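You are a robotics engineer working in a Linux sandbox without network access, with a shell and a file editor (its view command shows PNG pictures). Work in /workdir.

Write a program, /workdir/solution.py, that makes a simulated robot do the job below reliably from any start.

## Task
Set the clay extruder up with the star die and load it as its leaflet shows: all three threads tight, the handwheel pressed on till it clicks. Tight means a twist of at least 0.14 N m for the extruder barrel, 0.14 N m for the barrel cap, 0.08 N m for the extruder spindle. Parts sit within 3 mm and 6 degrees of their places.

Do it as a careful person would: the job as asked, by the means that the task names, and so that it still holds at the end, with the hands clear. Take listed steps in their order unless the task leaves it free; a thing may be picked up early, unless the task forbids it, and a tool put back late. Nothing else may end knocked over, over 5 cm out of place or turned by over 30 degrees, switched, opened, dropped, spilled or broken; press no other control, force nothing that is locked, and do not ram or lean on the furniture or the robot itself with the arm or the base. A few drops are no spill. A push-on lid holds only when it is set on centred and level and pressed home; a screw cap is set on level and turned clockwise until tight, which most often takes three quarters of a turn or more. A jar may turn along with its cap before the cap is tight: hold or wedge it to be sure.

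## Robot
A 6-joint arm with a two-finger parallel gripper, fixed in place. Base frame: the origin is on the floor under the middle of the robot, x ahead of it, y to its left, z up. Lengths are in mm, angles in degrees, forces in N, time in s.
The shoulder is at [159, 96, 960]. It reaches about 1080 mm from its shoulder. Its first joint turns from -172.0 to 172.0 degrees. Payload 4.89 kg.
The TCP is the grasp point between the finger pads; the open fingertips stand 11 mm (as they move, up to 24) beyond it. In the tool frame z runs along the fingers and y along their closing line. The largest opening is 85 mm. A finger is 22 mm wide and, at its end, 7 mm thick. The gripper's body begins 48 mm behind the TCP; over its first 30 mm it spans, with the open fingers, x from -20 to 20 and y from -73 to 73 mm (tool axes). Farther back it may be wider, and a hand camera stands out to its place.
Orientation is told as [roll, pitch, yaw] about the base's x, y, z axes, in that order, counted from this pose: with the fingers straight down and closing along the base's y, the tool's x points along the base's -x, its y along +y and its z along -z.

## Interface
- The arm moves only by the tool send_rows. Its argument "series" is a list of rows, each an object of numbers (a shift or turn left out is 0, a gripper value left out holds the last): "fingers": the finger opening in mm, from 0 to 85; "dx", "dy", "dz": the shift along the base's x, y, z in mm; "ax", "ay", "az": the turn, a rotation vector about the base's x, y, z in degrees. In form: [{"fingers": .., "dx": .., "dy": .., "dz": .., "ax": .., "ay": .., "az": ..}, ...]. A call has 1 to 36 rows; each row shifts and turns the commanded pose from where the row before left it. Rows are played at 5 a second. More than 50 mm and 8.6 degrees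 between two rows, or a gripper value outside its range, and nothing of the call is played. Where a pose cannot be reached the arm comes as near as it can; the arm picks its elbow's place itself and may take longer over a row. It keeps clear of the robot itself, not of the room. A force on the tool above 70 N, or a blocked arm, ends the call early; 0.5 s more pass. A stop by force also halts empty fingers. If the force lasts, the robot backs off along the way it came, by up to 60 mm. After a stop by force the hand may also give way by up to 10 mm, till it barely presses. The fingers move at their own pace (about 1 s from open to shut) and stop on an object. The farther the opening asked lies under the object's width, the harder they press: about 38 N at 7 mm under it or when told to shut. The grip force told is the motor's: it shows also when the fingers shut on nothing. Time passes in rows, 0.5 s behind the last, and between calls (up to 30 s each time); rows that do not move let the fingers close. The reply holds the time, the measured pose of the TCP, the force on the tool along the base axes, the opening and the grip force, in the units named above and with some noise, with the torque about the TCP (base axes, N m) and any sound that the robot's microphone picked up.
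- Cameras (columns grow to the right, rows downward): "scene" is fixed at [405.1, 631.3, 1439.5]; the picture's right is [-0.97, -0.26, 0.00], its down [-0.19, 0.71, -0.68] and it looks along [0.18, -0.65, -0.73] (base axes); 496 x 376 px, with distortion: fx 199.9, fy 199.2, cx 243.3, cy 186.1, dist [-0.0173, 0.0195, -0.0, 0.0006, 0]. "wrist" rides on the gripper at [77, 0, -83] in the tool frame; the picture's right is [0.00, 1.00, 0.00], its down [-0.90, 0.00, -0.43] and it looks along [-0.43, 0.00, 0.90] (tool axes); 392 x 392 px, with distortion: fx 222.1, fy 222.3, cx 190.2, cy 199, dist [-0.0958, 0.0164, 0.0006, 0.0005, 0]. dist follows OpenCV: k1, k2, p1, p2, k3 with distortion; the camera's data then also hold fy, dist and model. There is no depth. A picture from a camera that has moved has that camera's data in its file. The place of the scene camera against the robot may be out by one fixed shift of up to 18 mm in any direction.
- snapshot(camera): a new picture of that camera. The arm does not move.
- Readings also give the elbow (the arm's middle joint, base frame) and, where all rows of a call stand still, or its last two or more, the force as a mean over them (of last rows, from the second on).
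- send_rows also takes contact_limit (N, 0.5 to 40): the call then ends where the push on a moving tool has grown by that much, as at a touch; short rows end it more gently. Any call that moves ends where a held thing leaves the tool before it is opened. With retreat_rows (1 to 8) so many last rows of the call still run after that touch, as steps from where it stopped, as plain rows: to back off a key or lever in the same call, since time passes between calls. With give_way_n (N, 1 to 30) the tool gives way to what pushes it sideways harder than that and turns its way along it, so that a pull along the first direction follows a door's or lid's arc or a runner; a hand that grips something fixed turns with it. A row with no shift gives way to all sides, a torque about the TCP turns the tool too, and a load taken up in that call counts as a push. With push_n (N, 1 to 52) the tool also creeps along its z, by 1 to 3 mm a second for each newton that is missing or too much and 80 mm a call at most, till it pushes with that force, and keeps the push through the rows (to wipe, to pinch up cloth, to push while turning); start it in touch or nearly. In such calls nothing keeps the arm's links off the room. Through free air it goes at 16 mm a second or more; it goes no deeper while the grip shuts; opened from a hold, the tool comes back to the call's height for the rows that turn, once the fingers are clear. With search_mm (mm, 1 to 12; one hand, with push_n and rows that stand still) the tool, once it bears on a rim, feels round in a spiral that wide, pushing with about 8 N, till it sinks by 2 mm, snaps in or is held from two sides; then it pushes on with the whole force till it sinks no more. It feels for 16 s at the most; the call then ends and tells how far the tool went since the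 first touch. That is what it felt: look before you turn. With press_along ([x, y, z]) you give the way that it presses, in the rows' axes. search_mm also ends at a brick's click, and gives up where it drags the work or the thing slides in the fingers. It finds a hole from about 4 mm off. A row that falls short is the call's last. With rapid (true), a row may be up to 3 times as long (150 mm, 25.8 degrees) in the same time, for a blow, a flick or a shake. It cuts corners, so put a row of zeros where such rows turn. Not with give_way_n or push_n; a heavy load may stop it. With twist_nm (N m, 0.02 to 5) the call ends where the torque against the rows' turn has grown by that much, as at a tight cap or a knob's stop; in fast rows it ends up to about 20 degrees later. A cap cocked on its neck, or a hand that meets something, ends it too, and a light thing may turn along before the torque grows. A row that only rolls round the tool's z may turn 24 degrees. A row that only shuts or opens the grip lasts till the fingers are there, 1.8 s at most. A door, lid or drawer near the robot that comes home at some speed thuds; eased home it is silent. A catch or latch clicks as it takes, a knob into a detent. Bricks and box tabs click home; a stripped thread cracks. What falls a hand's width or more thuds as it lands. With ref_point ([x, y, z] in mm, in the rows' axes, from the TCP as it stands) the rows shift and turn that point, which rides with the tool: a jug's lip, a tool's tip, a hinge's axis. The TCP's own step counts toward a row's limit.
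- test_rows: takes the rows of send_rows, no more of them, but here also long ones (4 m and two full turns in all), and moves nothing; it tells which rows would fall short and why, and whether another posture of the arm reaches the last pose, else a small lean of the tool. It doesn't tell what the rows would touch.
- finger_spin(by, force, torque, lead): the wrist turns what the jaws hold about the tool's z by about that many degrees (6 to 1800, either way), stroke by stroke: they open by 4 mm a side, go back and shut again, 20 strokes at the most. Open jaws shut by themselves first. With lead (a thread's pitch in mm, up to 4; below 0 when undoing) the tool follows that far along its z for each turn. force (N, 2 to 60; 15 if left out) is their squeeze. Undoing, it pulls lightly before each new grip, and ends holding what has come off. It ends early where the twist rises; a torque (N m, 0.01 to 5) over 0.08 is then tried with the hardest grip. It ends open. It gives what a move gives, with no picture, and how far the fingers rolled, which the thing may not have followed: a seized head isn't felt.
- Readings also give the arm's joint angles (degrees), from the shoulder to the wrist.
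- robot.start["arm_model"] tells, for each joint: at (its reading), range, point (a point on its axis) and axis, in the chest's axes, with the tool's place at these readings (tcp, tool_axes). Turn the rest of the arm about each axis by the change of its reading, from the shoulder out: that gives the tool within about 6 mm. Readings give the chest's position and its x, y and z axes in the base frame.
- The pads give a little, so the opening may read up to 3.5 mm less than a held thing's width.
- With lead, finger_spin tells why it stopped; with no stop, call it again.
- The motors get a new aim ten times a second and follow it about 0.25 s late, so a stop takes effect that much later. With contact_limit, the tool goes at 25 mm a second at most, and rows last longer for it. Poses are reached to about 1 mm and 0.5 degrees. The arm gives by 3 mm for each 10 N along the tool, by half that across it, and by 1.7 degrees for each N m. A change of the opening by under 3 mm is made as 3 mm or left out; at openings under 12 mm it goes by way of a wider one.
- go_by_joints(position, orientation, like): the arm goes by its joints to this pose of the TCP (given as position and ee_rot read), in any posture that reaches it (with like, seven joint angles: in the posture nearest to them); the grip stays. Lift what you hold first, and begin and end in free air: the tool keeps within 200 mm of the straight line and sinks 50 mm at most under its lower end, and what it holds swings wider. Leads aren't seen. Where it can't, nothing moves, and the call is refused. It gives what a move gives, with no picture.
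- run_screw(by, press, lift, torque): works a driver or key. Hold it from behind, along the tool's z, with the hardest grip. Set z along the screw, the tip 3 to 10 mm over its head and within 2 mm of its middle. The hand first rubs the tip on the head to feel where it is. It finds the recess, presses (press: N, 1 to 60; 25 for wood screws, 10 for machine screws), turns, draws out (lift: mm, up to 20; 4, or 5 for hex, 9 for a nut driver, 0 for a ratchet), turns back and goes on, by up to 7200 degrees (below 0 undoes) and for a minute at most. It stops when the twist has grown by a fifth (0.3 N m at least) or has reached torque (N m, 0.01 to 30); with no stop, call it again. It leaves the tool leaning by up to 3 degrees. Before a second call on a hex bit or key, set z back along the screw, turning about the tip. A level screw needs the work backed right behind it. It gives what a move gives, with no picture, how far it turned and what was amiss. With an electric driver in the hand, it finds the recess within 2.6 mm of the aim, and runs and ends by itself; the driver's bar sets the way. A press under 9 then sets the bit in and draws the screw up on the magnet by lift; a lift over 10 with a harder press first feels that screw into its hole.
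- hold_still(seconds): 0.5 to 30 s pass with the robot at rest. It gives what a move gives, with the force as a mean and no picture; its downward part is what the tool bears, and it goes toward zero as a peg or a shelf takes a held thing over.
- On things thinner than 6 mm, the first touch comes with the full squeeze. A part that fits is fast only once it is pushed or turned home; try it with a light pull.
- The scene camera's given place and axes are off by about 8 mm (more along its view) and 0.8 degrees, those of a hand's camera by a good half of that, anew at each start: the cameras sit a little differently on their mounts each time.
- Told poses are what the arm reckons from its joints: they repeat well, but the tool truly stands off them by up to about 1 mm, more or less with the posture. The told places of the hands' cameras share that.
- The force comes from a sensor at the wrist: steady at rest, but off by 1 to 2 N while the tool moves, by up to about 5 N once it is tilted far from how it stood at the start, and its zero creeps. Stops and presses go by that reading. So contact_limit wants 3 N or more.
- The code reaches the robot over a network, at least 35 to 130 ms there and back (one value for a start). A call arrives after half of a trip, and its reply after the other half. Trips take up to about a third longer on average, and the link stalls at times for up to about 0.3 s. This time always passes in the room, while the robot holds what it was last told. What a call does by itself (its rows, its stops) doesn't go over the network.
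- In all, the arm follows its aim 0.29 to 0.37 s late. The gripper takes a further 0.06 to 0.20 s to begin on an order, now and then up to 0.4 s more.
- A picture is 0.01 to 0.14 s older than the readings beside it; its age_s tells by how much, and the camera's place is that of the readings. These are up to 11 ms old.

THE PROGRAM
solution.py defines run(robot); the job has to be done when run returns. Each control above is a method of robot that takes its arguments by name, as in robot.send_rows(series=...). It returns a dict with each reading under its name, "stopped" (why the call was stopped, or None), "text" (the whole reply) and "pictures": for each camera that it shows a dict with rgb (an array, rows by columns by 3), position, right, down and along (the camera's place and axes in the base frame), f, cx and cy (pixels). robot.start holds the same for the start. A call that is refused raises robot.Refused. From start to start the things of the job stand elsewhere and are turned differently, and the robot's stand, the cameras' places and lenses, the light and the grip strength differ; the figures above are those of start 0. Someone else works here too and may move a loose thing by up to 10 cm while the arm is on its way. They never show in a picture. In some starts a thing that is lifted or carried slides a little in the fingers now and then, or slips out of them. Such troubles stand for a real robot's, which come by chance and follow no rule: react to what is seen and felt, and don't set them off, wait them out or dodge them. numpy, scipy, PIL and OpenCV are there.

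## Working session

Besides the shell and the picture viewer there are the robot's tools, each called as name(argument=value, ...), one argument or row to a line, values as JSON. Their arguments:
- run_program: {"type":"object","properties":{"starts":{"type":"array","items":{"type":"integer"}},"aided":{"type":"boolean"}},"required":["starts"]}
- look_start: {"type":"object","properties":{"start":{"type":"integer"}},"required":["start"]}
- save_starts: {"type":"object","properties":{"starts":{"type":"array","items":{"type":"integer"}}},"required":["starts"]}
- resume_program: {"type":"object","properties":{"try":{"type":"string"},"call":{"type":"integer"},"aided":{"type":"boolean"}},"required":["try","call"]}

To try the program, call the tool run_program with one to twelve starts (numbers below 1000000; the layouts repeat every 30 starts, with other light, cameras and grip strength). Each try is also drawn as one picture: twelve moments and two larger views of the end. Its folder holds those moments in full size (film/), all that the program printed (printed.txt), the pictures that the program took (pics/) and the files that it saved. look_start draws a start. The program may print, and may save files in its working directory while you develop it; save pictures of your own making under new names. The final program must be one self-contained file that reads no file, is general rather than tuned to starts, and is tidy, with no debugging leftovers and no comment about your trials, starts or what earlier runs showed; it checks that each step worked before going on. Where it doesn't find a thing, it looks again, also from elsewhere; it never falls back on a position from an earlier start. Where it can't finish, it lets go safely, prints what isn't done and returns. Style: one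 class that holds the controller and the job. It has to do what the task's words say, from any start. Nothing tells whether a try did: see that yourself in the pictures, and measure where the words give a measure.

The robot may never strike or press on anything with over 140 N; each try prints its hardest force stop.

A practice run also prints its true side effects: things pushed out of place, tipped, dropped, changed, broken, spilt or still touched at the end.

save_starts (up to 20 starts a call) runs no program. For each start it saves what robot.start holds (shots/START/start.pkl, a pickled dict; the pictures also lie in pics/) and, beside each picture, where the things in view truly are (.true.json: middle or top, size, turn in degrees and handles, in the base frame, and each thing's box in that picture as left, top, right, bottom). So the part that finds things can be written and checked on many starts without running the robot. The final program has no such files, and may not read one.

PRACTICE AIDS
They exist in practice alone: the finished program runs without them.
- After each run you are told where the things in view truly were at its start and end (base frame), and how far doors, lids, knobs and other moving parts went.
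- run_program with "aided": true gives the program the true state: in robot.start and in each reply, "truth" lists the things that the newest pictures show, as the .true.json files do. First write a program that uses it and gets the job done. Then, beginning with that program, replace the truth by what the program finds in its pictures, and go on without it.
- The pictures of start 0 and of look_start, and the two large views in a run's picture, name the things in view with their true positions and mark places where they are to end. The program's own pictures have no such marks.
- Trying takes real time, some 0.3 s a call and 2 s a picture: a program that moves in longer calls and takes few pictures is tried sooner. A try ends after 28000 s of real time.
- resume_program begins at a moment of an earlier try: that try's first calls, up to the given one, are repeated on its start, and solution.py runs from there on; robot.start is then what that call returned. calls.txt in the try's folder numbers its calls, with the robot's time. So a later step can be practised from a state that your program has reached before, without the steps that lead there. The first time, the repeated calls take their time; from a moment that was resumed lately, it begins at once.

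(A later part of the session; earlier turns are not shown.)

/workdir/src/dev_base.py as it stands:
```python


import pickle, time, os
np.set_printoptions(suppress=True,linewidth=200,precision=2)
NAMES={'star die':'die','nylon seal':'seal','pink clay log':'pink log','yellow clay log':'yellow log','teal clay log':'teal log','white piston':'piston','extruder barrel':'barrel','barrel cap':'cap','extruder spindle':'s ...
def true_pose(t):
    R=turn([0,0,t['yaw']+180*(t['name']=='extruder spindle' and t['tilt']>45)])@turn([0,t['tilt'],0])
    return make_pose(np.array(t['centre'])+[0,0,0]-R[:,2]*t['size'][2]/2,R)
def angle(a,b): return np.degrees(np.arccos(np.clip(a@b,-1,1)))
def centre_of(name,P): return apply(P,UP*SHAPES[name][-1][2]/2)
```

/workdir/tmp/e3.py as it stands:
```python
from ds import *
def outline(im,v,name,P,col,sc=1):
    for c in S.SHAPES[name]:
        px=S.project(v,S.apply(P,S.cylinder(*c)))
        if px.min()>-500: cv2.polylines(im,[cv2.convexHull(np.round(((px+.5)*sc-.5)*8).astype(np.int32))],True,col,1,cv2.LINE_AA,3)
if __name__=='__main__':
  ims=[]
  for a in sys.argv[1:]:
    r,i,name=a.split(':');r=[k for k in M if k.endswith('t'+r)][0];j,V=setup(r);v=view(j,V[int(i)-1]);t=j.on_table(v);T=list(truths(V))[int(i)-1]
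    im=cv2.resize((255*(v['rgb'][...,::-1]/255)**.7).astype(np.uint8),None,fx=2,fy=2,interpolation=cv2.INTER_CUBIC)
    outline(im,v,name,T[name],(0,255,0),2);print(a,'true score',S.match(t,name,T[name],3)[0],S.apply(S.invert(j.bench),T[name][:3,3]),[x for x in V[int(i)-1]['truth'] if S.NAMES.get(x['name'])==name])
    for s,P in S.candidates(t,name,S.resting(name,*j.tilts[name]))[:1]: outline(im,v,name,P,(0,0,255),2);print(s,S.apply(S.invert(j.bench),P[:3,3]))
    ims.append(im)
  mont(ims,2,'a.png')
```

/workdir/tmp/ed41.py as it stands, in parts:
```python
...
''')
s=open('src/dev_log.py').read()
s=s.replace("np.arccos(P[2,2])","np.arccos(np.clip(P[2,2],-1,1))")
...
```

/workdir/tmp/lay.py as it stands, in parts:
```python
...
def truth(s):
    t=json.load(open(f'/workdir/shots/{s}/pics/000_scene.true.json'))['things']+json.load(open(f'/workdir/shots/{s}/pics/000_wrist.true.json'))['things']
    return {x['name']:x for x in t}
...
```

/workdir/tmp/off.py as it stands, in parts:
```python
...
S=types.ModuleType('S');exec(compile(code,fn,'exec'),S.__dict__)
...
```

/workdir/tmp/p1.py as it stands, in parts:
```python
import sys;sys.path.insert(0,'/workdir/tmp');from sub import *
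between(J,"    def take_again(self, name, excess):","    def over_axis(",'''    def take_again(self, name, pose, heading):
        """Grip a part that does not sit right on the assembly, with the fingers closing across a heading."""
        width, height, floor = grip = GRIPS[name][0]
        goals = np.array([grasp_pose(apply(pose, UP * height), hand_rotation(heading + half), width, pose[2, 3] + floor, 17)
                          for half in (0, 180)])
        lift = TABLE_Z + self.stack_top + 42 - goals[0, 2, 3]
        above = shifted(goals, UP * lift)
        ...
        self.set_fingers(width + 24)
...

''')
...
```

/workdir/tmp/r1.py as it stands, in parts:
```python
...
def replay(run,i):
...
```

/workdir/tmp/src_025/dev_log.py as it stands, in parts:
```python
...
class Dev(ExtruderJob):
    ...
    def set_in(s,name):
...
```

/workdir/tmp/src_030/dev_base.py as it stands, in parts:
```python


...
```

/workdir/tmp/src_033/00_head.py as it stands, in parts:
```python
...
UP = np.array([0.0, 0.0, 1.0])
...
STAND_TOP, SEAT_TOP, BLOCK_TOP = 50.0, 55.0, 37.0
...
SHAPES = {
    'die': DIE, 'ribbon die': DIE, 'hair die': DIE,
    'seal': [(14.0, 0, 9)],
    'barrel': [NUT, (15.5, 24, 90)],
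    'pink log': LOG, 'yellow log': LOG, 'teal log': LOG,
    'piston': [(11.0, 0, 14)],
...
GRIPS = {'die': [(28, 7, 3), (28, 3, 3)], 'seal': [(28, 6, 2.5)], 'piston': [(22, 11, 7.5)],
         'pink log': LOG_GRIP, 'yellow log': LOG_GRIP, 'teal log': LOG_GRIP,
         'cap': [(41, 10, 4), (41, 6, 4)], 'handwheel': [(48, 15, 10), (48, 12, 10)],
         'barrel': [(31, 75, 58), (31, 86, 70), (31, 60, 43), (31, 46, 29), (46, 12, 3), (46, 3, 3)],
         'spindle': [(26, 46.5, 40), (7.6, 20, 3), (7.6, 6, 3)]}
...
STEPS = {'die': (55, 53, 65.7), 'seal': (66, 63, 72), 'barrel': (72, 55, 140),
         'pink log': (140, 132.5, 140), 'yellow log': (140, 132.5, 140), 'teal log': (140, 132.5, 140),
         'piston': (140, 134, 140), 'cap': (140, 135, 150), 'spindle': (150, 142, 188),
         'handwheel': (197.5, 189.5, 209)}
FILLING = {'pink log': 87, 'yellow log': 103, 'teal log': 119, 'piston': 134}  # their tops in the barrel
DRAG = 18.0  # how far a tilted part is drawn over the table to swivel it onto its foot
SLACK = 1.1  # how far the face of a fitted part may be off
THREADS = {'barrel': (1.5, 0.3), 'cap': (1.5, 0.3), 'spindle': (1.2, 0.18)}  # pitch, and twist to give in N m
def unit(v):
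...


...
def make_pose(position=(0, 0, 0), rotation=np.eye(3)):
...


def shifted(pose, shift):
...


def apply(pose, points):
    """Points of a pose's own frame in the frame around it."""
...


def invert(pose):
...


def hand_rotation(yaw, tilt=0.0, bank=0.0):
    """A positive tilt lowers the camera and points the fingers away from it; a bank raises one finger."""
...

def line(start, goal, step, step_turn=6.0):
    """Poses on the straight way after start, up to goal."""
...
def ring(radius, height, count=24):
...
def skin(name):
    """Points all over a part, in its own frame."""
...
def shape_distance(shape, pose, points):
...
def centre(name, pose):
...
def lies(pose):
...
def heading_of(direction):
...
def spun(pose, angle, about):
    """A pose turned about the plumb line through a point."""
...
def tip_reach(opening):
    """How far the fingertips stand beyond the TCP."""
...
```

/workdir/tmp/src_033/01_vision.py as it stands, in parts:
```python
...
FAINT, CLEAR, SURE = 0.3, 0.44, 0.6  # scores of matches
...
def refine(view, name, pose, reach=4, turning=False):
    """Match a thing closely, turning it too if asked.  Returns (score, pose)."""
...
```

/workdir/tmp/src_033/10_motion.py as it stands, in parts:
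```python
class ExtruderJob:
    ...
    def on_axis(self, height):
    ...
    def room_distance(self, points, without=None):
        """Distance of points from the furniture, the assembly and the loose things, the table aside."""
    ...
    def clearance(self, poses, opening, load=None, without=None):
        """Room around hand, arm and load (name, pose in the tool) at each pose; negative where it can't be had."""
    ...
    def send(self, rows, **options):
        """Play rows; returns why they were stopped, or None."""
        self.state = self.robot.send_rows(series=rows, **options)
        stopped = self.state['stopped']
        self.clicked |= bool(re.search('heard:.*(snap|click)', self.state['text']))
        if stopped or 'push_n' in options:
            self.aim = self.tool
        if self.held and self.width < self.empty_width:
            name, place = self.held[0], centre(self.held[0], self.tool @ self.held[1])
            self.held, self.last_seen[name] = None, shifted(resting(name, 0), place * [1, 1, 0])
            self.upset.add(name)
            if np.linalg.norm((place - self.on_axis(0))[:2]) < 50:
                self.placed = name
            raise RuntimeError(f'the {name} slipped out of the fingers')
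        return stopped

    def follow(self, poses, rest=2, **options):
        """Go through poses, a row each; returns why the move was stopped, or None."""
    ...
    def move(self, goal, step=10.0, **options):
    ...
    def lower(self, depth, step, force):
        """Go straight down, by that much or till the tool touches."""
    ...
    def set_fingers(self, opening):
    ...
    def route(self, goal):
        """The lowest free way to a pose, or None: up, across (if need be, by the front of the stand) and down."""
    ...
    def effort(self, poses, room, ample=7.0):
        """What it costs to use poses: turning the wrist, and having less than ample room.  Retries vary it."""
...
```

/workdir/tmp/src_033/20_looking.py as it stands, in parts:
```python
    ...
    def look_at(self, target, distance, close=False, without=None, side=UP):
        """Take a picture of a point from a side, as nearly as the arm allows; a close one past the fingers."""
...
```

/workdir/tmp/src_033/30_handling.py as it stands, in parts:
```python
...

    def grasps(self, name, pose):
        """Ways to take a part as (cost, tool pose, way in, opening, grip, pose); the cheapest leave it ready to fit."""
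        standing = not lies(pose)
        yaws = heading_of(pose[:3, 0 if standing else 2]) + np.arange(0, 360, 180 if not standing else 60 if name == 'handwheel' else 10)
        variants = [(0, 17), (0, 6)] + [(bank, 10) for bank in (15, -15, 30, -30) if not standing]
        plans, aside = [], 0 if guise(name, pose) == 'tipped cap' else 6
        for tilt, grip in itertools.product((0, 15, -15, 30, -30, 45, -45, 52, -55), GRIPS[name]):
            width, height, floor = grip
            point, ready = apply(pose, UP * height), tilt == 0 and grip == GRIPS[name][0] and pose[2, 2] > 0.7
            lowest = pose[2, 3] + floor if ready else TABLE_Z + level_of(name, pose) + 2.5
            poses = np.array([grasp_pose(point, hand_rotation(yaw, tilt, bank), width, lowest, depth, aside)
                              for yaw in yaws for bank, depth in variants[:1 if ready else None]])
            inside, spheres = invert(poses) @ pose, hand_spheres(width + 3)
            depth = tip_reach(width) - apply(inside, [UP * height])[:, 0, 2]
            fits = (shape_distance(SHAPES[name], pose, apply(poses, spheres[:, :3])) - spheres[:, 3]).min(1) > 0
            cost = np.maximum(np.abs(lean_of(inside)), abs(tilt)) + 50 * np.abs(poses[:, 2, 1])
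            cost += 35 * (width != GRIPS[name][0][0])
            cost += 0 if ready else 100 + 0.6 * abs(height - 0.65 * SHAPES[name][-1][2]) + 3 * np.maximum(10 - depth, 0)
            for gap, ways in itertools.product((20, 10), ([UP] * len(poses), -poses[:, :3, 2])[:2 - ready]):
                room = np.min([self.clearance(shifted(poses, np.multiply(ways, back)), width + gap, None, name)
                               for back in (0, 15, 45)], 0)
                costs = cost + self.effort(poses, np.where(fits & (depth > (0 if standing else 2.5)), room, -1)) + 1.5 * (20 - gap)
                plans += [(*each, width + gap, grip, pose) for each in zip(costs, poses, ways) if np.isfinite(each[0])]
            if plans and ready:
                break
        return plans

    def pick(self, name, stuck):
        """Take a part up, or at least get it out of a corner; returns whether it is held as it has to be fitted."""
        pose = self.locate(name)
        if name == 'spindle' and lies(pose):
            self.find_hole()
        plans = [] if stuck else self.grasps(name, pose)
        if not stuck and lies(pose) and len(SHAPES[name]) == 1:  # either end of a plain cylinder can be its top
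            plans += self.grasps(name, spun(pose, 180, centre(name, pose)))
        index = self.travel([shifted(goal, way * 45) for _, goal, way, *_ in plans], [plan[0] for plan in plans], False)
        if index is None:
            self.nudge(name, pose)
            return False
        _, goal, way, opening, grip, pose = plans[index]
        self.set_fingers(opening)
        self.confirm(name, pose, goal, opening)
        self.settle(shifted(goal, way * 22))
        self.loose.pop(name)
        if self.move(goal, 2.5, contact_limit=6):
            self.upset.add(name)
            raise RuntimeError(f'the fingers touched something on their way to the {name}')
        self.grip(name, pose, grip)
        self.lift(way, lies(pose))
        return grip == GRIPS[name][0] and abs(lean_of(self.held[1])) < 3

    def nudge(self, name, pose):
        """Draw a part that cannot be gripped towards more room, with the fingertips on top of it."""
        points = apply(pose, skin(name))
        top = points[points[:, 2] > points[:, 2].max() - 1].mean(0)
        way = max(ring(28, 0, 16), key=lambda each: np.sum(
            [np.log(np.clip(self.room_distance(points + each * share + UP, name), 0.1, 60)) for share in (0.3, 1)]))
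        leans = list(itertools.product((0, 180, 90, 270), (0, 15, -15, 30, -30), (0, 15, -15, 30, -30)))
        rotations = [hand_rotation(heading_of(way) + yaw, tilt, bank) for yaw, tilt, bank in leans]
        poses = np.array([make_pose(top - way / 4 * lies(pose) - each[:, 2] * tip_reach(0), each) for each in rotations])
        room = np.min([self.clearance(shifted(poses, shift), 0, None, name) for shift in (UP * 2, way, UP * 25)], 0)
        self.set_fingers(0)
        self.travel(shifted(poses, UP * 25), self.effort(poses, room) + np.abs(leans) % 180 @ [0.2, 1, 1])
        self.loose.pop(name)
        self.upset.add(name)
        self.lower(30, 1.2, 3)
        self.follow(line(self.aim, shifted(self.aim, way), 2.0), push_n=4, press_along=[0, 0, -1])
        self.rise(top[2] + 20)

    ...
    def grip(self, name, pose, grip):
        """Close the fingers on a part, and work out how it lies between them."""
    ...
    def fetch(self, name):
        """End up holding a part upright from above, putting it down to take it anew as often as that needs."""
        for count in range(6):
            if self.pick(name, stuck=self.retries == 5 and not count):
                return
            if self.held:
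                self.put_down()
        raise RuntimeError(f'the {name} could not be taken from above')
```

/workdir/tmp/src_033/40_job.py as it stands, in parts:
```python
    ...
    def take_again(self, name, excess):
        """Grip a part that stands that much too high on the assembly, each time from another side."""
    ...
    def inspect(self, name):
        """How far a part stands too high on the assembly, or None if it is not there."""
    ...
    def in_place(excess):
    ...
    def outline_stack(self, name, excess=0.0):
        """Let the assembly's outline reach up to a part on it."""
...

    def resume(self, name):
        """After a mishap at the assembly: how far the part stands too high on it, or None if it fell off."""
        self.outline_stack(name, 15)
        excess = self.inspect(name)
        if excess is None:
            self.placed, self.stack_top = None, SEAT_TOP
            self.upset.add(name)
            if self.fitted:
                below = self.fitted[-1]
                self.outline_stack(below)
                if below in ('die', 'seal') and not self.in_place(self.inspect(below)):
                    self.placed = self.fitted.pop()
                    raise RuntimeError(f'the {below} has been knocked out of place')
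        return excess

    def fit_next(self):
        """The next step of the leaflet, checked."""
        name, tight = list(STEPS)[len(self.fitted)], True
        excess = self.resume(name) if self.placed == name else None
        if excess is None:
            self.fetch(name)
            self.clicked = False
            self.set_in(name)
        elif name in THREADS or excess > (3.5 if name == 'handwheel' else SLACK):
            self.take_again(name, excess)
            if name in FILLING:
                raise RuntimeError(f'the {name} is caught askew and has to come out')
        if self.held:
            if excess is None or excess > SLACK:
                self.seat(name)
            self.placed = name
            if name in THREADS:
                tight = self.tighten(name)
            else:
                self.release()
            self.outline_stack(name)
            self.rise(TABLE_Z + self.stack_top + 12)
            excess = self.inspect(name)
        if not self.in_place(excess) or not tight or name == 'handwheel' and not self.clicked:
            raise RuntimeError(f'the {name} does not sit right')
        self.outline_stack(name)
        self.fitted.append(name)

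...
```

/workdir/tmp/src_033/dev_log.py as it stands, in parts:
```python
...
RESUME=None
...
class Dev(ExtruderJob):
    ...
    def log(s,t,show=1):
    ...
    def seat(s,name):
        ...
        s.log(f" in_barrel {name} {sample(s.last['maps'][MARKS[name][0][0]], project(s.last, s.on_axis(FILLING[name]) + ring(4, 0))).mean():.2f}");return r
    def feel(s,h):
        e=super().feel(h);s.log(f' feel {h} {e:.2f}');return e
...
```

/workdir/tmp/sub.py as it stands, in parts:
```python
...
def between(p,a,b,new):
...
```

```bash
cd /workdir; cat >> tmp/p1.py <<'EOF'
between(J,"    def resume(self, name):","        if self.held:\n            if excess is None or excess > SLACK:",'''    def seen_offset(self, name):
        """How far off the axis a look from above shows the die or the seal; None if it is not at the seat."""
        home = make_pose(self.on_axis(STEPS[name][1]))
        score, pose = refine(self.look_at(home[:3, 3], 150, True, 'stack'), name, home, 50)
        offset = (pose - home)[:3, 3]
        return offset if score > FAINT and np.linalg.norm(offset) < 31 else None

    def sits_right(self, offset, excess):
        return offset is not None and np.linalg.norm(offset) < 2.5 and self.in_place(excess)

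    def resume(self, name):
        """After a mishap at the assembly: how far the part stands too high on it, or None if it fell off."""
        self.outline_stack(name, 15)
        offset = self.seen_offset(name) if name in UNFASTENED else None
        excess = self.inspect(name) if offset is None or np.linalg.norm(offset) < 2.5 else None
        if offset is not None and not self.sits_right(offset, excess):
            foot = STEPS[name][1] - 1.5 if name == 'seal' and np.linalg.norm(offset) < 11 else SEAT_TOP - 1.5
            self.take_again(name, make_pose(self.on_axis(foot) + offset), heading_of(offset))
            raise RuntimeError(f'the {name} lies askew and has to come out')
        if excess is None:
            self.placed, self.stack_top = None, SEAT_TOP
            self.upset.add(name)
            if self.fitted:
                below = self.fitted[-1]
                self.outline_stack(below)
                if below in UNFASTENED and not self.sits_right(self.seen_offset(below), self.inspect(below)):
                    self.placed = self.fitted.pop()
                    raise RuntimeError(f'the {below} has been knocked out of place')
        return excess

    def fit_next(self):
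        """The next step of the leaflet, checked."""
        name, tight = list(STEPS)[len(self.fitted)], True
        excess = self.resume(name) if self.placed == name else None
        if excess is None:
            self.fetch(name)
            self.clicked = False
            self.set_in(name)
        elif name in THREADS or excess > (3.5 if name == 'handwheel' else SLACK):
            foot = STEPS[name][2] + excess - max(end for radius, _, end in SHAPES[name] if radius > 6)
            self.take_again(name, make_pose(self.on_axis(foot)), heading_of(self.bench[:3, 0]) + 60 * self.retries)
            if name in FILLING:
                raise RuntimeError(f'the {name} is caught askew and has to come out')
''')
sub(J,'''            if excess is None or excess > SLACK:
                self.seat(name)
            self.placed = name
''','''            self.placed = name
            if excess is None or excess > SLACK:
                self.seat(name)
''')
sub(H,"DRAG = 18.0","UNFASTENED = ('die', 'seal')  # they lie open on the seat till the barrel is on\nDRAG = 18.0")
sub(Ha,"(0, 180, 90, 270), (0, 15, -15, 30, -30), (0, 15, -15, 30, -30))","(0, 180, 90, 270), (0, 15, -15, 30, -30, 45, -55), (0, 15, -15, 30, -30))")
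sub('src/dev_log.py',"    def feel(s,h):","    def seen_offset(s,name):\n        s.tag='seen '+name;o=super().seen_offset(name);t=s.truth.get(name)\n        s.log(f\" seen {name} {o} true {(np.array(t['centre'])-s.on_axis(0)).round(1)} tilt {t['tilt']}\",2);return o\n    def feel(s,h):")
EOF
python tmp/p1.py; grep -n "nudge\|!!\|==" runs/033_start134/log.txt | tail -32; ls runs/033_start134/state*
```

```text
1
109:== fit_next seal #87 t225 real 295
147:== fit_next barrel #118 t302 real 390
165:!! #131 barrel the barrel slipped out of the fingers
167:== fit_next barrel #132 t337 real 440
250:== fit_next pink log #201 t604 real 804
269:!! #215 pink log the pink log slipped out of the fingers
271:== fit_next pink log #216 t632 real 827
311:== fit_next yellow log #248 t703 real 890
342:== fit_next teal log #271 t752 real 934
360:!! #284 teal log the teal log slipped out of the fingers
362:== fit_next teal log #285 t781 real 957
386: nudge teal log
388:!! #306 teal log there is no free way for the arm
390:== fit_next teal log #307 t832 real 999
394: nudge teal log
396:!! #310 teal log there is no free way for the arm
398:== fit_next teal log #311 t838 real 1005
425: nudge teal log
427:!! #337 teal log there is no free way for the arm
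429:== fit_next teal log #338 t907 real 1069
456: nudge teal log
458:!! #364 teal log there is no free way for the arm
460:== fit_next teal log #365 t972 real 1130
487: nudge teal log
489:!! #391 teal log there is no free way for the arm
491:== fit_next teal log #392 t1038 real 1185
518: nudge teal log
520:!! #418 teal log there is no free way for the arm
522:== fit_next teal log #419 t1101 real 1240
549: nudge teal log
551:!! #445 teal log there is no free way for the arm
552:== withdraw teal log #445 t1164 real 1298
runs/033_start134/state_0.pkl
runs/033_start134/state_118.pkl
runs/033_start134/state_132.pkl
runs/033_start134/state_201.pkl
runs/033_start134/state_216.pkl
runs/033_start134/state_248.pkl
runs/033_start134/state_271.pkl
runs/033_start134/state_285.pkl
runs/033_start134/state_29.pkl
runs/033_start134/state_307.pkl
runs/033_start134/state_311.pkl
runs/033_start134/state_338.pkl
runs/033_start134/state_365.pkl
runs/033_start134/state_392.pkl
runs/033_start134/state_41.pkl
runs/033_start134/state_419.pkl
runs/033_start134/state_445.pkl
runs/033_start134/state_75.pkl
runs/033_start134/state_87.pkl
```

```bash
cd /workdir; cat > tmp/res.sh <<'EOF'
#!/bin/bash
# res.sh run call stop_count
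cd /workdir; ./build.sh dev_base.py dev_log.py $4
sed -i "s#^RESUME=None#RESUME='/workdir/runs/$1/state_$2.pkl'#; s#while len(s.fitted)<len(STEPS) and s.attempt#while len(s.fitted)<$3 and s.attempt#" solution.py
EOF
chmod +x tmp/res.sh; tmp/res.sh 033_start124 86 2; grep -n "^RESUME\|while len(s.fitted)" solution.py
```

```text
1433:RESUME='/workdir/runs/033_start124/state_86.pkl'
1530:        while len(s.fitted)<2 and s.attempt(s.fit_next): pass
```

resume_program(
  try="033_start124",
  call=86,
  aided=true,
)

```text
start 124: the program ran to its end; ended at 564 s after 149 calls; force stops 0; side effects: none; picture: runs/034_start124/film.png
truly, at the start (base frame, mm): star die middle [387.0, -444.0, 746.0], turned 89.0 degrees; nylon seal middle [724.0, -296.0, 744.0], turned 117.0 degrees; pink clay log middle [394.0, -541.0, 748.0], turned 65.0 degrees; yellow clay log middle [488.0, -403.0, 748.0], turned 104.0 degrees; teal clay log middle [607.0, -306.0, 748.0], turned -116.0 degrees; extruder barrel middle [707.0, -415.0, 760.0], turned -175.0 degrees; barrel cap middle [413.0, -237.0, 750.0], turned -124.0 degrees; extruder spindle middle [685.0, -520.0, 753.0], turned 62.0 degrees; red handwheel middle [611.0, -399.0, 750.0], turned 89.0 degrees; spindle block middle [547.0, -550.0, 758.0], turned -90.0 degrees; green lid middle [402.0, -121.0, 746.0], turned -90.0 degrees
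truly, at the end (base frame, mm): star die middle [538.0, -400.0, 799.0], turned -136.0 degrees; nylon seal middle [538.0, -400.0, 808.0], turned 5.0 degrees; pink clay log middle [394.0, -541.0, 748.0], turned 65.0 degrees; yellow clay log middle [488.0, -403.0, 748.0], turned 104.0 degrees; teal clay log middle [607.0, -306.0, 748.0], turned -116.0 degrees; white piston middle [561.0, -661.0, 747.0], turned -40.0 degrees; extruder barrel middle [707.0, -415.0, 760.0], turned -175.0 degrees; barrel cap middle [413.0, -237.0, 750.0], turned -124.0 degrees; extruder spindle middle [685.0, -520.0, 753.0], turned 62.0 degrees; red handwheel middle [611.0, -399.0, 750.0], turned 89.0 degrees; spindle block middle [547.0, -550.0, 758.0], turned -90.0 degrees; ribbon die middle [672.0, -335.0, 746.0], turned -90.0 degrees; hair die middle [672.0, -215.0, 746.0], turned -90.0 degrees; extruder leaflet middle [876.0, -440.0, 873.0], turned -90.0 degrees; green lid middle [402.0, -121.0, 746.0], turned -90.0 degrees
 seen seal [ 0.89 11.32  0.  ] true [ 1.1 16.2 63. ] tilt 49
Trouble: the seal lies askew and has to come out.
 seen seal None true [  3.1 158.2  12. ] tilt 39
 seen die None true [ -7.9 168.2   6. ] tilt 0
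Trouble: the die has been knocked out of place.
 seen die None true [ -7.9 168.2   6. ] tilt 0
Trouble: the die does not sit right.
 seen die [-0.11  1.24  0.  ] true [ 0.1  0.2 59. ] tilt 0
Trouble: the die lies askew and has to come out.
Trouble: the die slipped out of the fingers.
 seen die [-0.02  1.1   0.  ] true [ 0.1  0.2 59. ] tilt 0
Trouble: the seal does not sit right.
 seen seal [ 1.38 -0.28  0.  ] true [ 1.1  0.2 69. ] tilt 1
fitted ['die', 'seal']
real 3001s calls 235
```

```bash
cd /workdir; grep -v "view\|notice" runs/034_start124/log.txt | cut -c1-150 | awk 'NR<24 || /==|!!|feel|seen|grip|set in|push_n|hover|lifted|located/' | head -120
```

```text
== fit_next seal #86 t204 real 2656
   #87 t206 {'n': 9} p[ 55.3  55.1 126.9] F[-0.1, 0.1, -0.3] Tz0.0 w18.0 
 seen seal [ 0.89 11.32  0.  ] true [ 1.1 16.2 63. ] tilt 49
   #89 t212 {'n': 25} p[-10.8   0.9 129.4] F[0.1, 0.5, -0.2] Tz0.0 w18.3 
   #90 t213 {'n': 3} p[-10.8   0.9 129.3] F[0.2, -0.1, 0.1] Tz-0.01 w18.3 
   #91 t214 {'n': 1, 'fingers': 52.0} p[-10.8   0.9 129.3] F[0.1, 0.1, 0.0] Tz-0.01 w51.9 
   #92 t220 {'contact_limit': 6, 'n': 22} p[-11.2   0.6  79.1] F[0.1, 0.0, -0.1] Tz-0.02 w51.9 
   #93 t221 {'n': 1, 'fingers': 18.0} p[-11.2   0.5  80. ] F[-0.8, -0.1, 1.9] Tz-0.01 w27.5 
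 grip seal (28, 6, 2.5) lean -0 in [-0.19 -0.   26.5 ] w 27.5
!! #93 seal the seal lies askew and has to come out
   #94 t225 {'contact_limit': 20, 'n': 14} p[-11.6   0.5  97.2] F[-0.2, 0.2, -1.4] Tz0.0 w27.5 
   #95 t227 {'n': 7} p[-10.7   0.4 145.9] F[-0.1, 0.3, -1.1] Tz0.02 w27.5 
   #96 t233 {'n': 26} p[-160.9   -0.2   51.6] F[0.2, 0.3, -1.0] Tz0.01 w27.5 
   #97 t234 {'n': 4} p[-161.    -0.1   36.9] F[0.1, 0.0, -0.6] Tz0.01 w27.5 
   #98 t236 {'n': 3} p[-160.     0.    36.7] F[-0.6, 0.7, -0.7] Tz-0.01 w27.5 
 hover seal err[-3.6  3.6 -5.3] ang50 dtilt-50
   #100 t238 {'contact_limit': 4, 'n': 18} p[-159.9    0.1   29.8] F[-0.4, 0.4, 0.1] Tz0.0 w27.5 stopped in row 10: the force on the tool changed by a
   #101 t240 {'n': 1, 'fingers': 41.5} p[-159.9    0.1   29.8] F[-0.3, 0.3, -0.4] Tz0.0 w41.5 
   #102 t241 {'n': 5} p[-159.9    0.    52.8] F[0.0, 0.2, -0.8] Tz0.0 w41.5 
== fit_next seal #102 t241 real 2701
   #103 t245 {'n': 14} p[ 55.1  54.7 127. ] F[-0.3, 0.2, -0.5] Tz-0.01 w41.5 
 seen seal None true [  3.1 158.2  12. ] tilt 39
   #105 t247 {'n': 7} p[ -0.3   0.3 129.4] F[-0.1, 0.2, -0.6] Tz-0.01 w41.5 
   #109 t259 {'push_n': 6, 'n': 4} p[ 0.1  0.5 82.5] F[0.0, 0.7, -0.2] Tz0.01 w11.6 
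 feel 72 -13.80
 seen die None true [ -7.9 168.2   6. ] tilt 0
   #116 t274 {'push_n': 6, 'n': 4} p[ 0.4 -0.1 80.3] F[-1.9, 2.0, 7.4] Tz-0.02 w11.6 
 feel 65.7 -9.70
!! #117 seal the die has been knocked out of place
== fit_next die #118 t278 real 2729
 seen die None true [ -7.9 168.2   6. ] tilt 0
   #125 t294 {'push_n': 6, 'n': 4} p[-0.2  0.5 80.3] F[-1.9, 3.0, 8.6] Tz0.0 w11.6 
 feel 65.7 -9.70
 located die at [-169.   -9.    6.] err[-0.5  0.4  0.5] ang0 dtilt0 tilt 0 score 0.51
 grip die (28, 7, 3) lean 0 in [ 0.45 -0.   27.6 ] w 28.1
 lifted die err[-0.4  0.3  0.1] ang0 dtilt0
 hover die err[-1.1 -0.1  0.3] ang0 dtilt0
   #150 t351 {'push_n': 8, 'n': 10} p[-0.2  0.7 79.9] F[-1.2, 2.3, 6.4] Tz0.03 w28.1 
 set in die foot 52.3
   #156 t362 {'push_n': 6, 'n': 4} p[-0.3 -0.2 97.1] F[-0.1, 0.2, -0.4] Tz-0.01 w11.6 
 feel 65.7 7.10
!! #157 die the die does not sit right
== fit_next die #158 t366 real 2818
 seen die [-0.11  1.24  0.  ] true [ 0.1  0.2 59. ] tilt 0
   #164 t380 {'push_n': 6, 'n': 4} p[ 0.3  0.7 97.2] F[-1.1, 0.6, 5.9] Tz0.0 w11.6 
 feel 65.7 7.20
 grip die (28, 7, 3) lean -0 in [-0.1  0.  27.6] w 27.5
!! #170 die the die lies askew and has to come out
== fit_next die #172 t400 real 2842
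 seen die [-0.02  1.1   0.  ] true [ 0.1  0.2 59. ] tilt 0
   #178 t416 {'push_n': 6, 'n': 4} p[ 0.5  0.2 90. ] F[-1.5, 1.4, 6.3] Tz0.0 w11.6 
 feel 65.7 0.00
== fit_next seal #179 t418 real 2857
 located seal at [24.  4. 55.] err[-0.8  0.6 -6.5] ang33 dtilt-33 tilt 0 score 0.28
 grip seal (28, 6, 2.5) lean 0 in [ 0.28  0.   26.9 ] w 27.3
 lifted seal err[-0.3  0.8 -6.3] ang33 dtilt-33
 hover seal err[-1.2 -0.1 -6.4] ang33 dtilt-33
   #218 t524 {'push_n': 8, 'n': 10} p[ 0.6  1.6 88.5] F[2.1, -0.7, 7.7] Tz0.03 w27.3 
 set in seal foot 61.6
   #224 t537 {'push_n': 6, 'n': 4} p[ 1.1 -0.7 97.4] F[-1.6, -1.6, 3.6] Tz0.03 w12.5 
 feel 72 1.10
!! #225 seal the seal does not sit right
== fit_next seal #226 t541 real 2983
 seen seal [ 1.38 -0.28  0.  ] true [ 1.1  0.2 69. ] tilt 1
   #232 t556 {'push_n': 6, 'n': 4} p[ 0.5 -0.1 97.1] F[-2.2, 1.3, 5.5] Tz0.01 w12.5 
 feel 72 0.80
== withdraw barrel #233 t558 real 2997
```

```bash
cd /workdir; cat > tmp/p2.py <<'EOF'
import sys;sys.path.insert(0,'/workdir/tmp');from sub import *
between(J,"    def resume(self, name):","        if excess is None:\n            self.placed, self.stack_top",'''    def take_askew(self, name, offset):
        """Grip a die or seal that lies off the axis; one that leans from the seat, low down and by its outer side."""
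        leaning = np.linalg.norm(offset) > 9
        foot = SEAT_TOP if leaning else STEPS[name][1] + 2 * (name == 'die')
        self.take_again(name, make_pose(self.on_axis(foot - 1.5) + offset + 6 * leaning * unit(offset)), heading_of(offset))

    def resume(self, name):
        """After a mishap at the assembly: how far the part stands too high on it, or None if it fell off."""
        self.outline_stack(name, 15)
        offset = self.seen_offset(name) if name in UNFASTENED else None
        excess = self.inspect(name) if offset is None or np.linalg.norm(offset) < 2.5 else None
        if offset is not None and not self.sits_right(offset, excess):
            self.take_askew(name, offset)
            raise RuntimeError(f'the {name} lies askew and has to come out')
''')
sub(J,"foot = SEAT_TOP if leaning else STEPS[name][1] + 2 * (name == 'die')","foot = STEPS[name][1] if name == 'seal' and not leaning else SEAT_TOP")
EOF
python tmp/p2.py; tmp/res.sh 033_start124 86 3
```

```text
(no output)
```

resume_program(
  try="033_start124",
  call=86,
  aided=true,
)

```text
start 124: the program ran to its end; ended at 563 s after 116 calls; force stops 0; side effects: none; picture: runs/035_start124/film.png
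truly, at the start (base frame, mm): star die middle [387.0, -444.0, 746.0], turned 89.0 degrees; nylon seal middle [724.0, -296.0, 744.0], turned 117.0 degrees; pink clay log middle [394.0, -541.0, 748.0], turned 65.0 degrees; yellow clay log middle [488.0, -403.0, 748.0], turned 104.0 degrees; teal clay log middle [607.0, -306.0, 748.0], turned -116.0 degrees; extruder barrel middle [707.0, -415.0, 760.0], turned -175.0 degrees; barrel cap middle [413.0, -237.0, 750.0], turned -124.0 degrees; extruder spindle middle [685.0, -520.0, 753.0], turned 62.0 degrees; red handwheel middle [611.0, -399.0, 750.0], turned 89.0 degrees; spindle block middle [547.0, -550.0, 758.0], turned -90.0 degrees; green lid middle [402.0, -121.0, 746.0], turned -90.0 degrees
truly, at the end (base frame, mm): star die middle [537.0, -400.0, 799.0], turned 11.0 degrees; nylon seal middle [537.0, -400.0, 808.0], turned -38.0 degrees; pink clay log middle [394.0, -541.0, 748.0], turned 65.0 degrees; yellow clay log middle [488.0, -403.0, 748.0], turned 104.0 degrees; teal clay log middle [607.0, -306.0, 748.0], turned -116.0 degrees; extruder barrel middle [537.0, -400.0, 835.0], turned 159.0 degrees; barrel cap middle [413.0, -237.0, 750.0], turned -124.0 degrees; extruder spindle middle [685.0, -520.0, 753.0], turned 62.0 degrees; red handwheel middle [611.0, -399.0, 750.0], turned 89.0 degrees; spindle block middle [547.0, -550.0, 758.0], turned -90.0 degrees; ribbon die middle [672.0, -335.0, 746.0], turned -90.0 degrees; hair die middle [672.0, -215.0, 746.0], turned -90.0 degrees; extruder leaflet middle [876.0, -440.0, 873.0], turned -90.0 degrees; green lid middle [402.0, -121.0, 746.0], turned -90.0 degrees
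 seen seal [ 0.81 11.35  0.  ] true [ 1.1 16.2 63. ] tilt 49
Trouble: the seal lies askew and has to come out.
 seen seal None true [ -2.9 162.2   4. ] tilt 0
 seen die [ 0.29 -0.27  0.  ] true [ 0.1  0.2 59. ] tilt 0
fitted ['die', 'seal', 'barrel']
real 3453s calls 202
```

```bash
cd /workdir; tmp/res.sh 033_start134 307 6
```

```text
(no output)
```

resume_program(
  try="033_start134",
  call=307,
  aided=true,
)

```text
start 134: the program ran to its end; ended at 1202 s after 148 calls; force stops 0; side effects: none; picture: runs/036_start134/film.png
truly, at the start (base frame, mm): star die middle [502.0, 438.0, 746.0], turned 23.0 degrees; nylon seal middle [394.0, 456.0, 744.0], turned 67.0 degrees; pink clay log middle [457.0, 574.0, 748.0], turned 172.0 degrees; yellow clay log middle [314.0, 433.0, 748.0], turned 107.0 degrees; teal clay log middle [479.0, 377.0, 748.0], turned -139.0 degrees; white piston middle [304.0, 543.0, 747.0], turned -48.0 degrees; extruder barrel middle [358.0, 679.0, 760.0], turned -36.0 degrees; barrel cap middle [546.0, 363.0, 750.0], turned 38.0 degrees; extruder spindle middle [537.0, 552.0, 753.0], turned 10.0 degrees; red handwheel middle [645.0, 678.0, 750.0], turned 176.0 degrees; clay tub strip middle [75.0, 427.0, 755.0], turned 0.0 degrees; blue lid middle [2.0, 352.0, 746.0], turned 0.0 degrees; purple lid middle [75.0, 352.0, 746.0], turned 0.0 degrees; red lid middle [148.0, 352.0, 746.0], turned 0.0 degrees; tea towel middle [-102.0, 581.0, 756.0], its own corners [[-140.0, 586.0, 741.0], [-45.0, 492.0, 757.0], [-7.0, 550.0, 741.0], [-186.0, 648.0, 742.0]], 29% lying open; wooden tray middle [170.0, 602.0, 752.0], turned 0.0 degrees
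truly, at the end (base frame, mm): nylon seal middle [500.0, 487.0, 807.0], turned 12.0 degrees; yellow clay log middle [500.0, 488.0, 835.0], turned 142.0 degrees; teal clay log middle [498.0, 453.0, 751.0], turned -124.0 degrees; white piston middle [304.0, 543.0, 747.0], turned -48.0 degrees; extruder barrel middle [500.0, 487.0, 835.0], turned -154.0 degrees; barrel cap middle [546.0, 363.0, 750.0], turned 38.0 degrees; extruder spindle middle [542.0, 526.0, 753.0], turned -80.0 degrees; red handwheel middle [645.0, 678.0, 750.0], turned 176.0 degrees; spindle block middle [650.0, 497.0, 758.0], turned 0.0 degrees; green lid middle [221.0, 352.0, 746.0], turned 0.0 degrees; ribbon die middle [462.0, 605.0, 746.0], turned 17.0 degrees; hair die middle [315.0, 622.0, 746.0], turned 0.0 degrees; red lid middle [148.0, 352.0, 746.0], turned 0.0 degrees
 nudge teal log
Trouble: there is no free way for the arm.
 nudge teal log
Trouble: there is no free way for the arm.
 nudge teal log
Trouble: there is no free way for the arm.
 nudge teal log
Trouble: there is no free way for the arm.
 nudge teal log
Trouble: there is no free way for the arm.
 nudge teal log
Trouble: there is no free way for the arm.
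 nudge teal log
Trouble: there is no free way for the arm.
 nudge teal log
Trouble: there is no free way for the arm.
fitted ['die', 'seal', 'barrel', 'pink log', 'yellow log']
real 4544s calls 455
```

```bash
cd /workdir/tmp; cat off.py | head -30; grep -n "located" ../runs/036_start134/log.txt | head -3; ls ../runs/036_start134/state*; cat > n1.py <<'EOF'
from r1 import *
import itertools
j,v,d=replay('036_start134',1+int(sorted(glob.glob('/workdir/runs/036_start134/v*.pkl'))[1][-7:-4]))
name='teal log';pose=j.last_seen[name];print(S.apply(S.invert(j.bench),S.centre(name,pose)),pose[:3,2]@j.bench[:3,:3])
points = S.apply(pose, S.skin(name))
top = points[points[:, 2] > points[:, 2].max() - 1].mean(0)
way = max(S.ring(28, 0, 16), key=lambda each: np.sum([np.log(np.clip(j.room_distance(points + each * share + S.UP, name), 0.1, 60)) for share in (0.3, 1)]))
print('way',way@j.bench[:3,:3],S.apply(S.invert(j.bench),top))
leans = list(itertools.product((0, 180, 90, 270), (0, 15, -15, 30, -30,45,-45,-55), (0, 15, -15, 30, -30)))
rotations = [S.hand_rotation(S.heading_of(way) + yaw, tilt, bank) for yaw, tilt, bank in leans]
poses = np.array([S.make_pose(top - way / 4 * S.lies(pose) - each[:, 2] * S.tip_reach(0), each) for each in rotations])
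R=np.array([j.clearance(S.shifted(poses, shift), 0, None, name) for shift in (S.UP * 2, way, S.UP * 25)]).T
for i in np.argsort(-R.min(1))[:6]: print(leans[i],R[i])
for i in np.argsort(-R[:,:2].min(1))[:6]: print(leans[i],R[i])
EOF
python n1.py
```

```text
import sys,glob,pickle,cv2,numpy as np,os,types
SRC=sorted(glob.glob('/workdir/src/[0-9]*.py'))
code=''.join(open(f).read() for f in SRC)+open('/workdir/src/dev_base.py').read()
fn=f'/workdir/tmp/core_now.py';open(fn,'w').write(code)
S=types.ModuleType('S');exec(compile(code,fn,'exec'),S.__dict__)
from m import mont
ST=pickle.load(open('/workdir/shots/0/start.pkl','rb'))
def job(start=None):
    class R: pass
    R.start=start or ST
    return S.ExtruderJob(R)
def views(run): return [pickle.load(open(f,'rb')) for f in sorted(glob.glob(f'/workdir/runs/{run}/v*.pkl'))]
def view(j,d):
    v=dict(S.read_picture(d['pic'],d['tool']@j.mount),tool=d['tool']);v['rgb']=np.asarray(d['pic']['rgb'],np.float32)
    v['hidden']=S.covered(v,d['tool'],S.hand_solids(min(d['width'],85)),4)
    return S.coloured(v,j.table_colour)
4: located teal log at [ -2. -35.  11.] err[-0.6  0.1 -0.4] ang89 dtilt-0 tilt 90 score 0.60
12: located teal log at [ -2. -35.  11.] err[-0.9  0.1 -0.4] ang89 dtilt-0 tilt 90 score 0.60
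20: located teal log at [ -2. -35.  11.] err[-0.8  0.1 -0.4] ang89 dtilt-0 tilt 90 score 0.60
../runs/036_start134/state_307.pkl
../runs/036_start134/state_311.pkl
../runs/036_start134/state_315.pkl
../runs/036_start134/state_319.pkl
../runs/036_start134/state_346.pkl
../runs/036_start134/state_373.pkl
../runs/036_start134/state_399.pkl
../runs/036_start134/state_426.pkl
../runs/036_start134/state_453.pkl
[ -1.93 -34.66  10.6 ] [-0.84  0.54  0.  ]
way [  0.06 -28.     0.  ] [ -1.93 -34.66  21.2 ]
(0, -55, 15) [ 0.85 20.99 -2.35]
(0, -55, -15) [ 0.85 14.76 -2.35]
(0, -55, 0) [ 2.79 21.67 -2.36]
(0, -30, 0) [-2.56  7.63 -2.36]
(180, 30, 0) [-2.56 20.9  -2.36]
(0, -45, 0) [-0.25 20.99 -3.02]
(0, -55, 0) [ 2.79 21.67 -2.36]
(0, -55, 15) [ 0.85 20.99 -2.35]
(0, -55, -15) [ 0.85 14.76 -2.35]
(0, -45, -15) [-0.2  20.19 -3.12]
(180, 45, 15) [-0.2  20.19 -3.12]
(0, -45, 15) [-0.24 20.17 -3.12]
```

```bash
cd /workdir; cat > tmp/p3.py <<'EOF'
import sys;sys.path.insert(0,'/workdir/tmp');from sub import *
between(Ha,"        leans = list(itertools.product((0, 180, 90, 270)","        self.follow(line(self.aim, shifted(self.aim, way), 2.0)",'''        leans = list(itertools.product((0, 180, 90, 270), (0, 15, -15, 30, -30), (0, 15, -15, 30, -30), (0, 4, 8)))
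        poses = []
        for yaw, tilt, bank, short in leans:
            rotation = hand_rotation(heading_of(way) + yaw, tilt, bank)
            lowest = np.r_[-np.sign(rotation[2, :2].round(2)) * (11, 7), tip_reach(0)]
            poses.append(make_pose(top + 2 * UP + unit(way) * (short - 7 * lies(pose)) - rotation @ lowest, rotation))
        poses = np.array(poses)
        starts = shifted(poses, -30 * poses[:, :3, 2])
        room = np.min([self.clearance(each, 0, None, name) for each in (starts, poses, shifted(poses, way))], 0)
        self.set_fingers(0)
        index = self.travel(starts, self.effort(poses, room) + np.abs(leans) % 180 @ [0.2, 1, 1, 3])
        self.loose.pop(name)
        self.upset.add(name)
        if not self.move(poses[index], 2.5, contact_limit=3):
            self.lower(7, 1.2, 3)
''')
EOF
python tmp/p3.py; cd tmp; cat > n1.py <<'EOF'
from r1 import *
import itertools
j,v,d=replay('036_start134',1+int(sorted(glob.glob('/workdir/runs/036_start134/v*.pkl'))[1][-7:-4]))
name='teal log';pose=j.last_seen[name]
j.aim=d['tool'];j.state=dict(j.state,width=0)
j.set_fingers=lambda w:0
def travel(p,c):
    for i in np.argsort(c)[:5]:
        print(i,np.unravel_index(i,(4,5,5,3)),c[i],j.route(p[i]) is not None, S.apply(S.invert(j.bench),p[i][:3,3]))
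    raise SystemExit
j.travel=travel
j.nudge(name,pose)
EOF
python n1.py
```

```text
0 (np.int64(0), np.int64(0), np.int64(0), np.int64(0)) inf False [ -1.95 -27.66  77.53]
1 (np.int64(0), np.int64(0), np.int64(0), np.int64(1)) inf False [ -1.94 -31.66  77.53]
2 (np.int64(0), np.int64(0), np.int64(0), np.int64(2)) inf False [ -1.93 -35.66  77.53]
3 (np.int64(0), np.int64(0), np.int64(1), np.int64(0)) inf False [ -9.25 -27.68  77.49]
4 (np.int64(0), np.int64(0), np.int64(1), np.int64(1)) inf False [ -9.24 -31.68  77.49]
```

```bash
cd /workdir/tmp; cat > n2.py <<'EOF'
from r1 import *
import itertools
from S_ import *
EOF
cat > n1.py <<'EOF'
from r1 import *
import itertools
j,v,d=replay('036_start134',1+int(sorted(glob.glob('/workdir/runs/036_start134/v*.pkl'))[1][-7:-4]))
name='teal log';pose=j.last_seen[name]
j.aim=d['tool'];j.state=dict(j.state,width=0)
j.set_fingers=lambda w:0
C=[];cl=j.clearance
def clearance(*a):
    r=cl(*a);C.append(r);return r
j.clearance=clearance
def travel(p,c):
    R=np.array(C[:3]).T
    for i in np.argsort(-R.min(1))[:8]:
        print(i,[int(x) for x in np.unravel_index(i,(4,5,5,3))],c[i],R[i],j.route(p[i]) is not None, S.apply(S.invert(j.bench),p[i][:3,3]))
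    raise SystemExit
j.travel=travel
j.nudge(name,pose)
EOF
python n1.py
```

```text
62 [0, 4, 0, 2] inf [ 8.67 -3.68 13.51] True [ -1.89 -53.3   75.75]
122 [1, 3, 0, 2] inf [ 8.67 -3.68 15.7 ] True [ -1.89 -53.3   75.75]
297 [3, 4, 4, 0] inf [ 1.67 -4.41 11.48] True [-19.55 -47.91  72.21]
299 [3, 4, 4, 2] inf [ 6.8  -4.41 19.44] True [-19.53 -55.91  72.21]
220 [2, 4, 3, 1] inf [ 3.6  -4.41 15.44] True [ 15.74 -51.84  72.21]
71 [0, 4, 3, 2] inf [ 5.24 -4.41 14.59] True [-22.11 -53.35  72.21]
70 [0, 4, 3, 1] inf [ 3.54 -4.41 10.59] True [-22.12 -49.35  72.21]
298 [3, 4, 4, 1] inf [ 3.64 -4.41 15.46] True [-19.54 -51.91  72.21]
```

```bash
cd /workdir; cp tmp/src_033/30_handling.py src/30_handling.py; cat > tmp/p4.py <<'EOF'
import sys;sys.path.insert(0,'/workdir/tmp');from sub import *
sub(Ha,'''    def grasps(self, name, pose):
        """Ways to take a part as (cost, tool pose, way in, opening, grip, pose); the cheapest leave it ready to fit."""
        standing = not lies(pose)
''','''    def grasps(self, name, true_pose, swap=0):
        """Ways to take a part as (cost, tool pose, way in, opening, grip, pose); the cheapest leave it ready to fit.

        A lying plain cylinder may count as turned by swap: by half a turn its foot is its top, and by a quarter
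        it is held by its ends.
        """
        pose, length, by_ends = spun(true_pose, swap, centre(name, true_pose)), SHAPES[name][-1][2], swap % 180 > 0
        standing, grips = not lies(pose), [(length, length / 2, 3)] if by_ends else GRIPS[name]
''')
sub(Ha,"-45, 52, -55), GRIPS[name]):","-45, 52, -55), grips):")
sub(Ha,"shape_distance(SHAPES[name], pose, apply(poses, spheres[:, :3]))","shape_distance(SHAPES[name], true_pose, apply(poses, spheres[:, :3]))")
sub(Ha,"cost += 35 * (width != GRIPS[name][0][0])","cost += 35 * (width != GRIPS[name][0][0]) + 60 * by_ends")
sub(Ha,"abs(height - 0.65 * SHAPES[name][-1][2])","abs(height - 0.65 * length)")
sub(Ha,'''        plans = [] if stuck else self.grasps(name, pose)
        if not stuck and lies(pose) and len(SHAPES[name]) == 1:  # either end of a plain cylinder can be its top
            plans += self.grasps(name, spun(pose, 180, centre(name, pose)))
''','''        swaps = (0, 90, 180, 270) if lies(pose) and len(SHAPES[name]) == 1 else (0,)
        plans = [plan for swap in swaps if not stuck for plan in self.grasps(name, pose, swap)]
''')
sub(Ha,"_, goal, way, opening, grip, pose = plans[index]","_, goal, way, opening, grip, taken = plans[index]")
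sub(Ha,"        self.grip(name, pose, grip)\n        self.lift","        self.grip(name, taken, grip)\n        self.lift")
EOF
python tmp/p4.py; tmp/res.sh 033_start134 307 6
```

```text
(no output)
```

resume_program(
  try="033_start134",
  call=307,
  aided=true,
)

```text
start 134: the program ran to its end; ended at 1403 s after 246 calls; force stops 0; side effects: none; picture: runs/037_start134/film.png
truly, at the start (base frame, mm): star die middle [502.0, 438.0, 746.0], turned 23.0 degrees; nylon seal middle [394.0, 456.0, 744.0], turned 67.0 degrees; pink clay log middle [457.0, 574.0, 748.0], turned 172.0 degrees; yellow clay log middle [314.0, 433.0, 748.0], turned 107.0 degrees; teal clay log middle [479.0, 377.0, 748.0], turned -139.0 degrees; white piston middle [304.0, 543.0, 747.0], turned -48.0 degrees; extruder barrel middle [358.0, 679.0, 760.0], turned -36.0 degrees; barrel cap middle [546.0, 363.0, 750.0], turned 38.0 degrees; extruder spindle middle [537.0, 552.0, 753.0], turned 10.0 degrees; red handwheel middle [645.0, 678.0, 750.0], turned 176.0 degrees; clay tub strip middle [75.0, 427.0, 755.0], turned 0.0 degrees; blue lid middle [2.0, 352.0, 746.0], turned 0.0 degrees; purple lid middle [75.0, 352.0, 746.0], turned 0.0 degrees; red lid middle [148.0, 352.0, 746.0], turned 0.0 degrees; tea towel middle [-102.0, 581.0, 756.0], its own corners [[-140.0, 586.0, 741.0], [-45.0, 492.0, 757.0], [-7.0, 550.0, 741.0], [-186.0, 648.0, 742.0]], 29% lying open; wooden tray middle [170.0, 602.0, 752.0], turned 0.0 degrees
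truly, at the end (base frame, mm): teal clay log middle [501.0, 487.0, 851.0], turned 140.0 degrees; white piston middle [304.0, 543.0, 747.0], turned -48.0 degrees; extruder barrel middle [500.0, 487.0, 835.0], turned -154.0 degrees; barrel cap middle [546.0, 363.0, 750.0], turned 38.0 degrees; extruder spindle middle [542.0, 526.0, 753.0], turned -80.0 degrees; red handwheel middle [645.0, 678.0, 750.0], turned 176.0 degrees; spindle block middle [650.0, 497.0, 758.0], turned 0.0 degrees; ribbon die middle [462.0, 605.0, 746.0], turned 17.0 degrees; extruder leaflet middle [540.0, 826.0, 873.0], turned 0.0 degrees; hair die middle [315.0, 622.0, 746.0], turned 0.0 degrees
 nudge teal log
Trouble: there is no free way for the arm.
 nudge teal log
Trouble: there is no free way for the arm.
 nudge teal log
Trouble: there is no free way for the arm.
 nudge teal log
Trouble: there is no free way for the arm.
 nudge teal log
Trouble: there is no free way for the arm.
 nudge teal log
Trouble: there is no free way for the arm.
 nudge teal log
Trouble: there is no free way for the arm.
fitted ['die', 'seal', 'barrel', 'pink log', 'yellow log', 'teal log']
real 5295s calls 553
```

```bash
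cd /workdir; grep -v "view\|notice" runs/037_start134/log.txt | cut -c1-150 | awk '/==|!!|feel|seen|grip|set in|hover|lifted|located|nudge/' | head -40
```

```text
== fit_next teal log #307 t832 real 4729
 located teal log at [ -2. -35.  11.] err[-0.7  0.2 -0.4] ang91 dtilt-0 tilt 90 score 0.60
 nudge teal log
!! #310 teal log there is no free way for the arm
== fit_next teal log #311 t839 real 4737
 located teal log at [ -2. -35.  11.] err[-0.7  0.2 -0.4] ang89 dtilt-0 tilt 90 score 0.60
 nudge teal log
!! #314 teal log there is no free way for the arm
== fit_next teal log #315 t846 real 4745
 located teal log at [ -2. -35.  11.] err[-0.9  0.1 -0.4] ang89 dtilt-0 tilt 90 score 0.60
 nudge teal log
!! #318 teal log there is no free way for the arm
== fit_next teal log #319 t852 real 4753
 located teal log at [ -2. -34.  11.] err[-1.1  0.3 -0.4] ang91 dtilt-0 tilt 90 score 0.60
 nudge teal log
!! #344 teal log there is no free way for the arm
== fit_next teal log #345 t919 real 4820
 located teal log at [ -2. -34.  11.] err[-1.   0.3 -0.4] ang89 dtilt-0 tilt 90 score 0.60
 nudge teal log
!! #371 teal log there is no free way for the arm
== fit_next teal log #372 t979 real 4880
 located teal log at [ -2. -35.  11.] err[-1.   0.2 -0.4] ang88 dtilt-0 tilt 90 score 0.60
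 nudge teal log
!! #397 teal log there is no free way for the arm
== fit_next teal log #398 t1040 real 4939
 located teal log at [ -2. -35.  11.] err[-0.9  0.2 -0.4] ang87 dtilt-0 tilt 90 score 0.60
 nudge teal log
!! #423 teal log there is no free way for the arm
== fit_next teal log #424 t1099 real 5001
 located teal log at [ -2. -34.  11.] err[-1.   0.3 -0.4] ang85 dtilt-0 tilt 90 score 0.60
 grip teal log (16, 8.0, 3) lean 35 in [-1.32 -0.   25.49] w 16.0
 lifted teal log err[-1.2 -1.1 -0. ] ang1 dtilt1
 hover teal log err[-1.7  0.   2.6] ang65 dtilt-65
 located teal log at [-120.   78.   11.] err[-0.8  0.6 -0.4] ang90 dtilt-0 tilt 90 score 0.60
 grip teal log (21.2, 13, 9) lean 45 in [ 3.45 -0.   27.58] w 21.2
 lifted teal log err[-1.   0.4  0.3] ang90 dtilt0
 hover teal log err[-1.7  0.4 -0.6] ang174 dtilt-156
 located teal log at [-122.   81.    8.] err[-1.2 -0.2  0. ] ang180 dtilt-180 tilt 0 score 0.60
 grip teal log (21.2, 13, 9) lean 0 in [ 0.49 -0.   33.4 ] w 21.2
 lifted teal log err[-1.  -0.1 -0.1] ang180 dtilt-180
```

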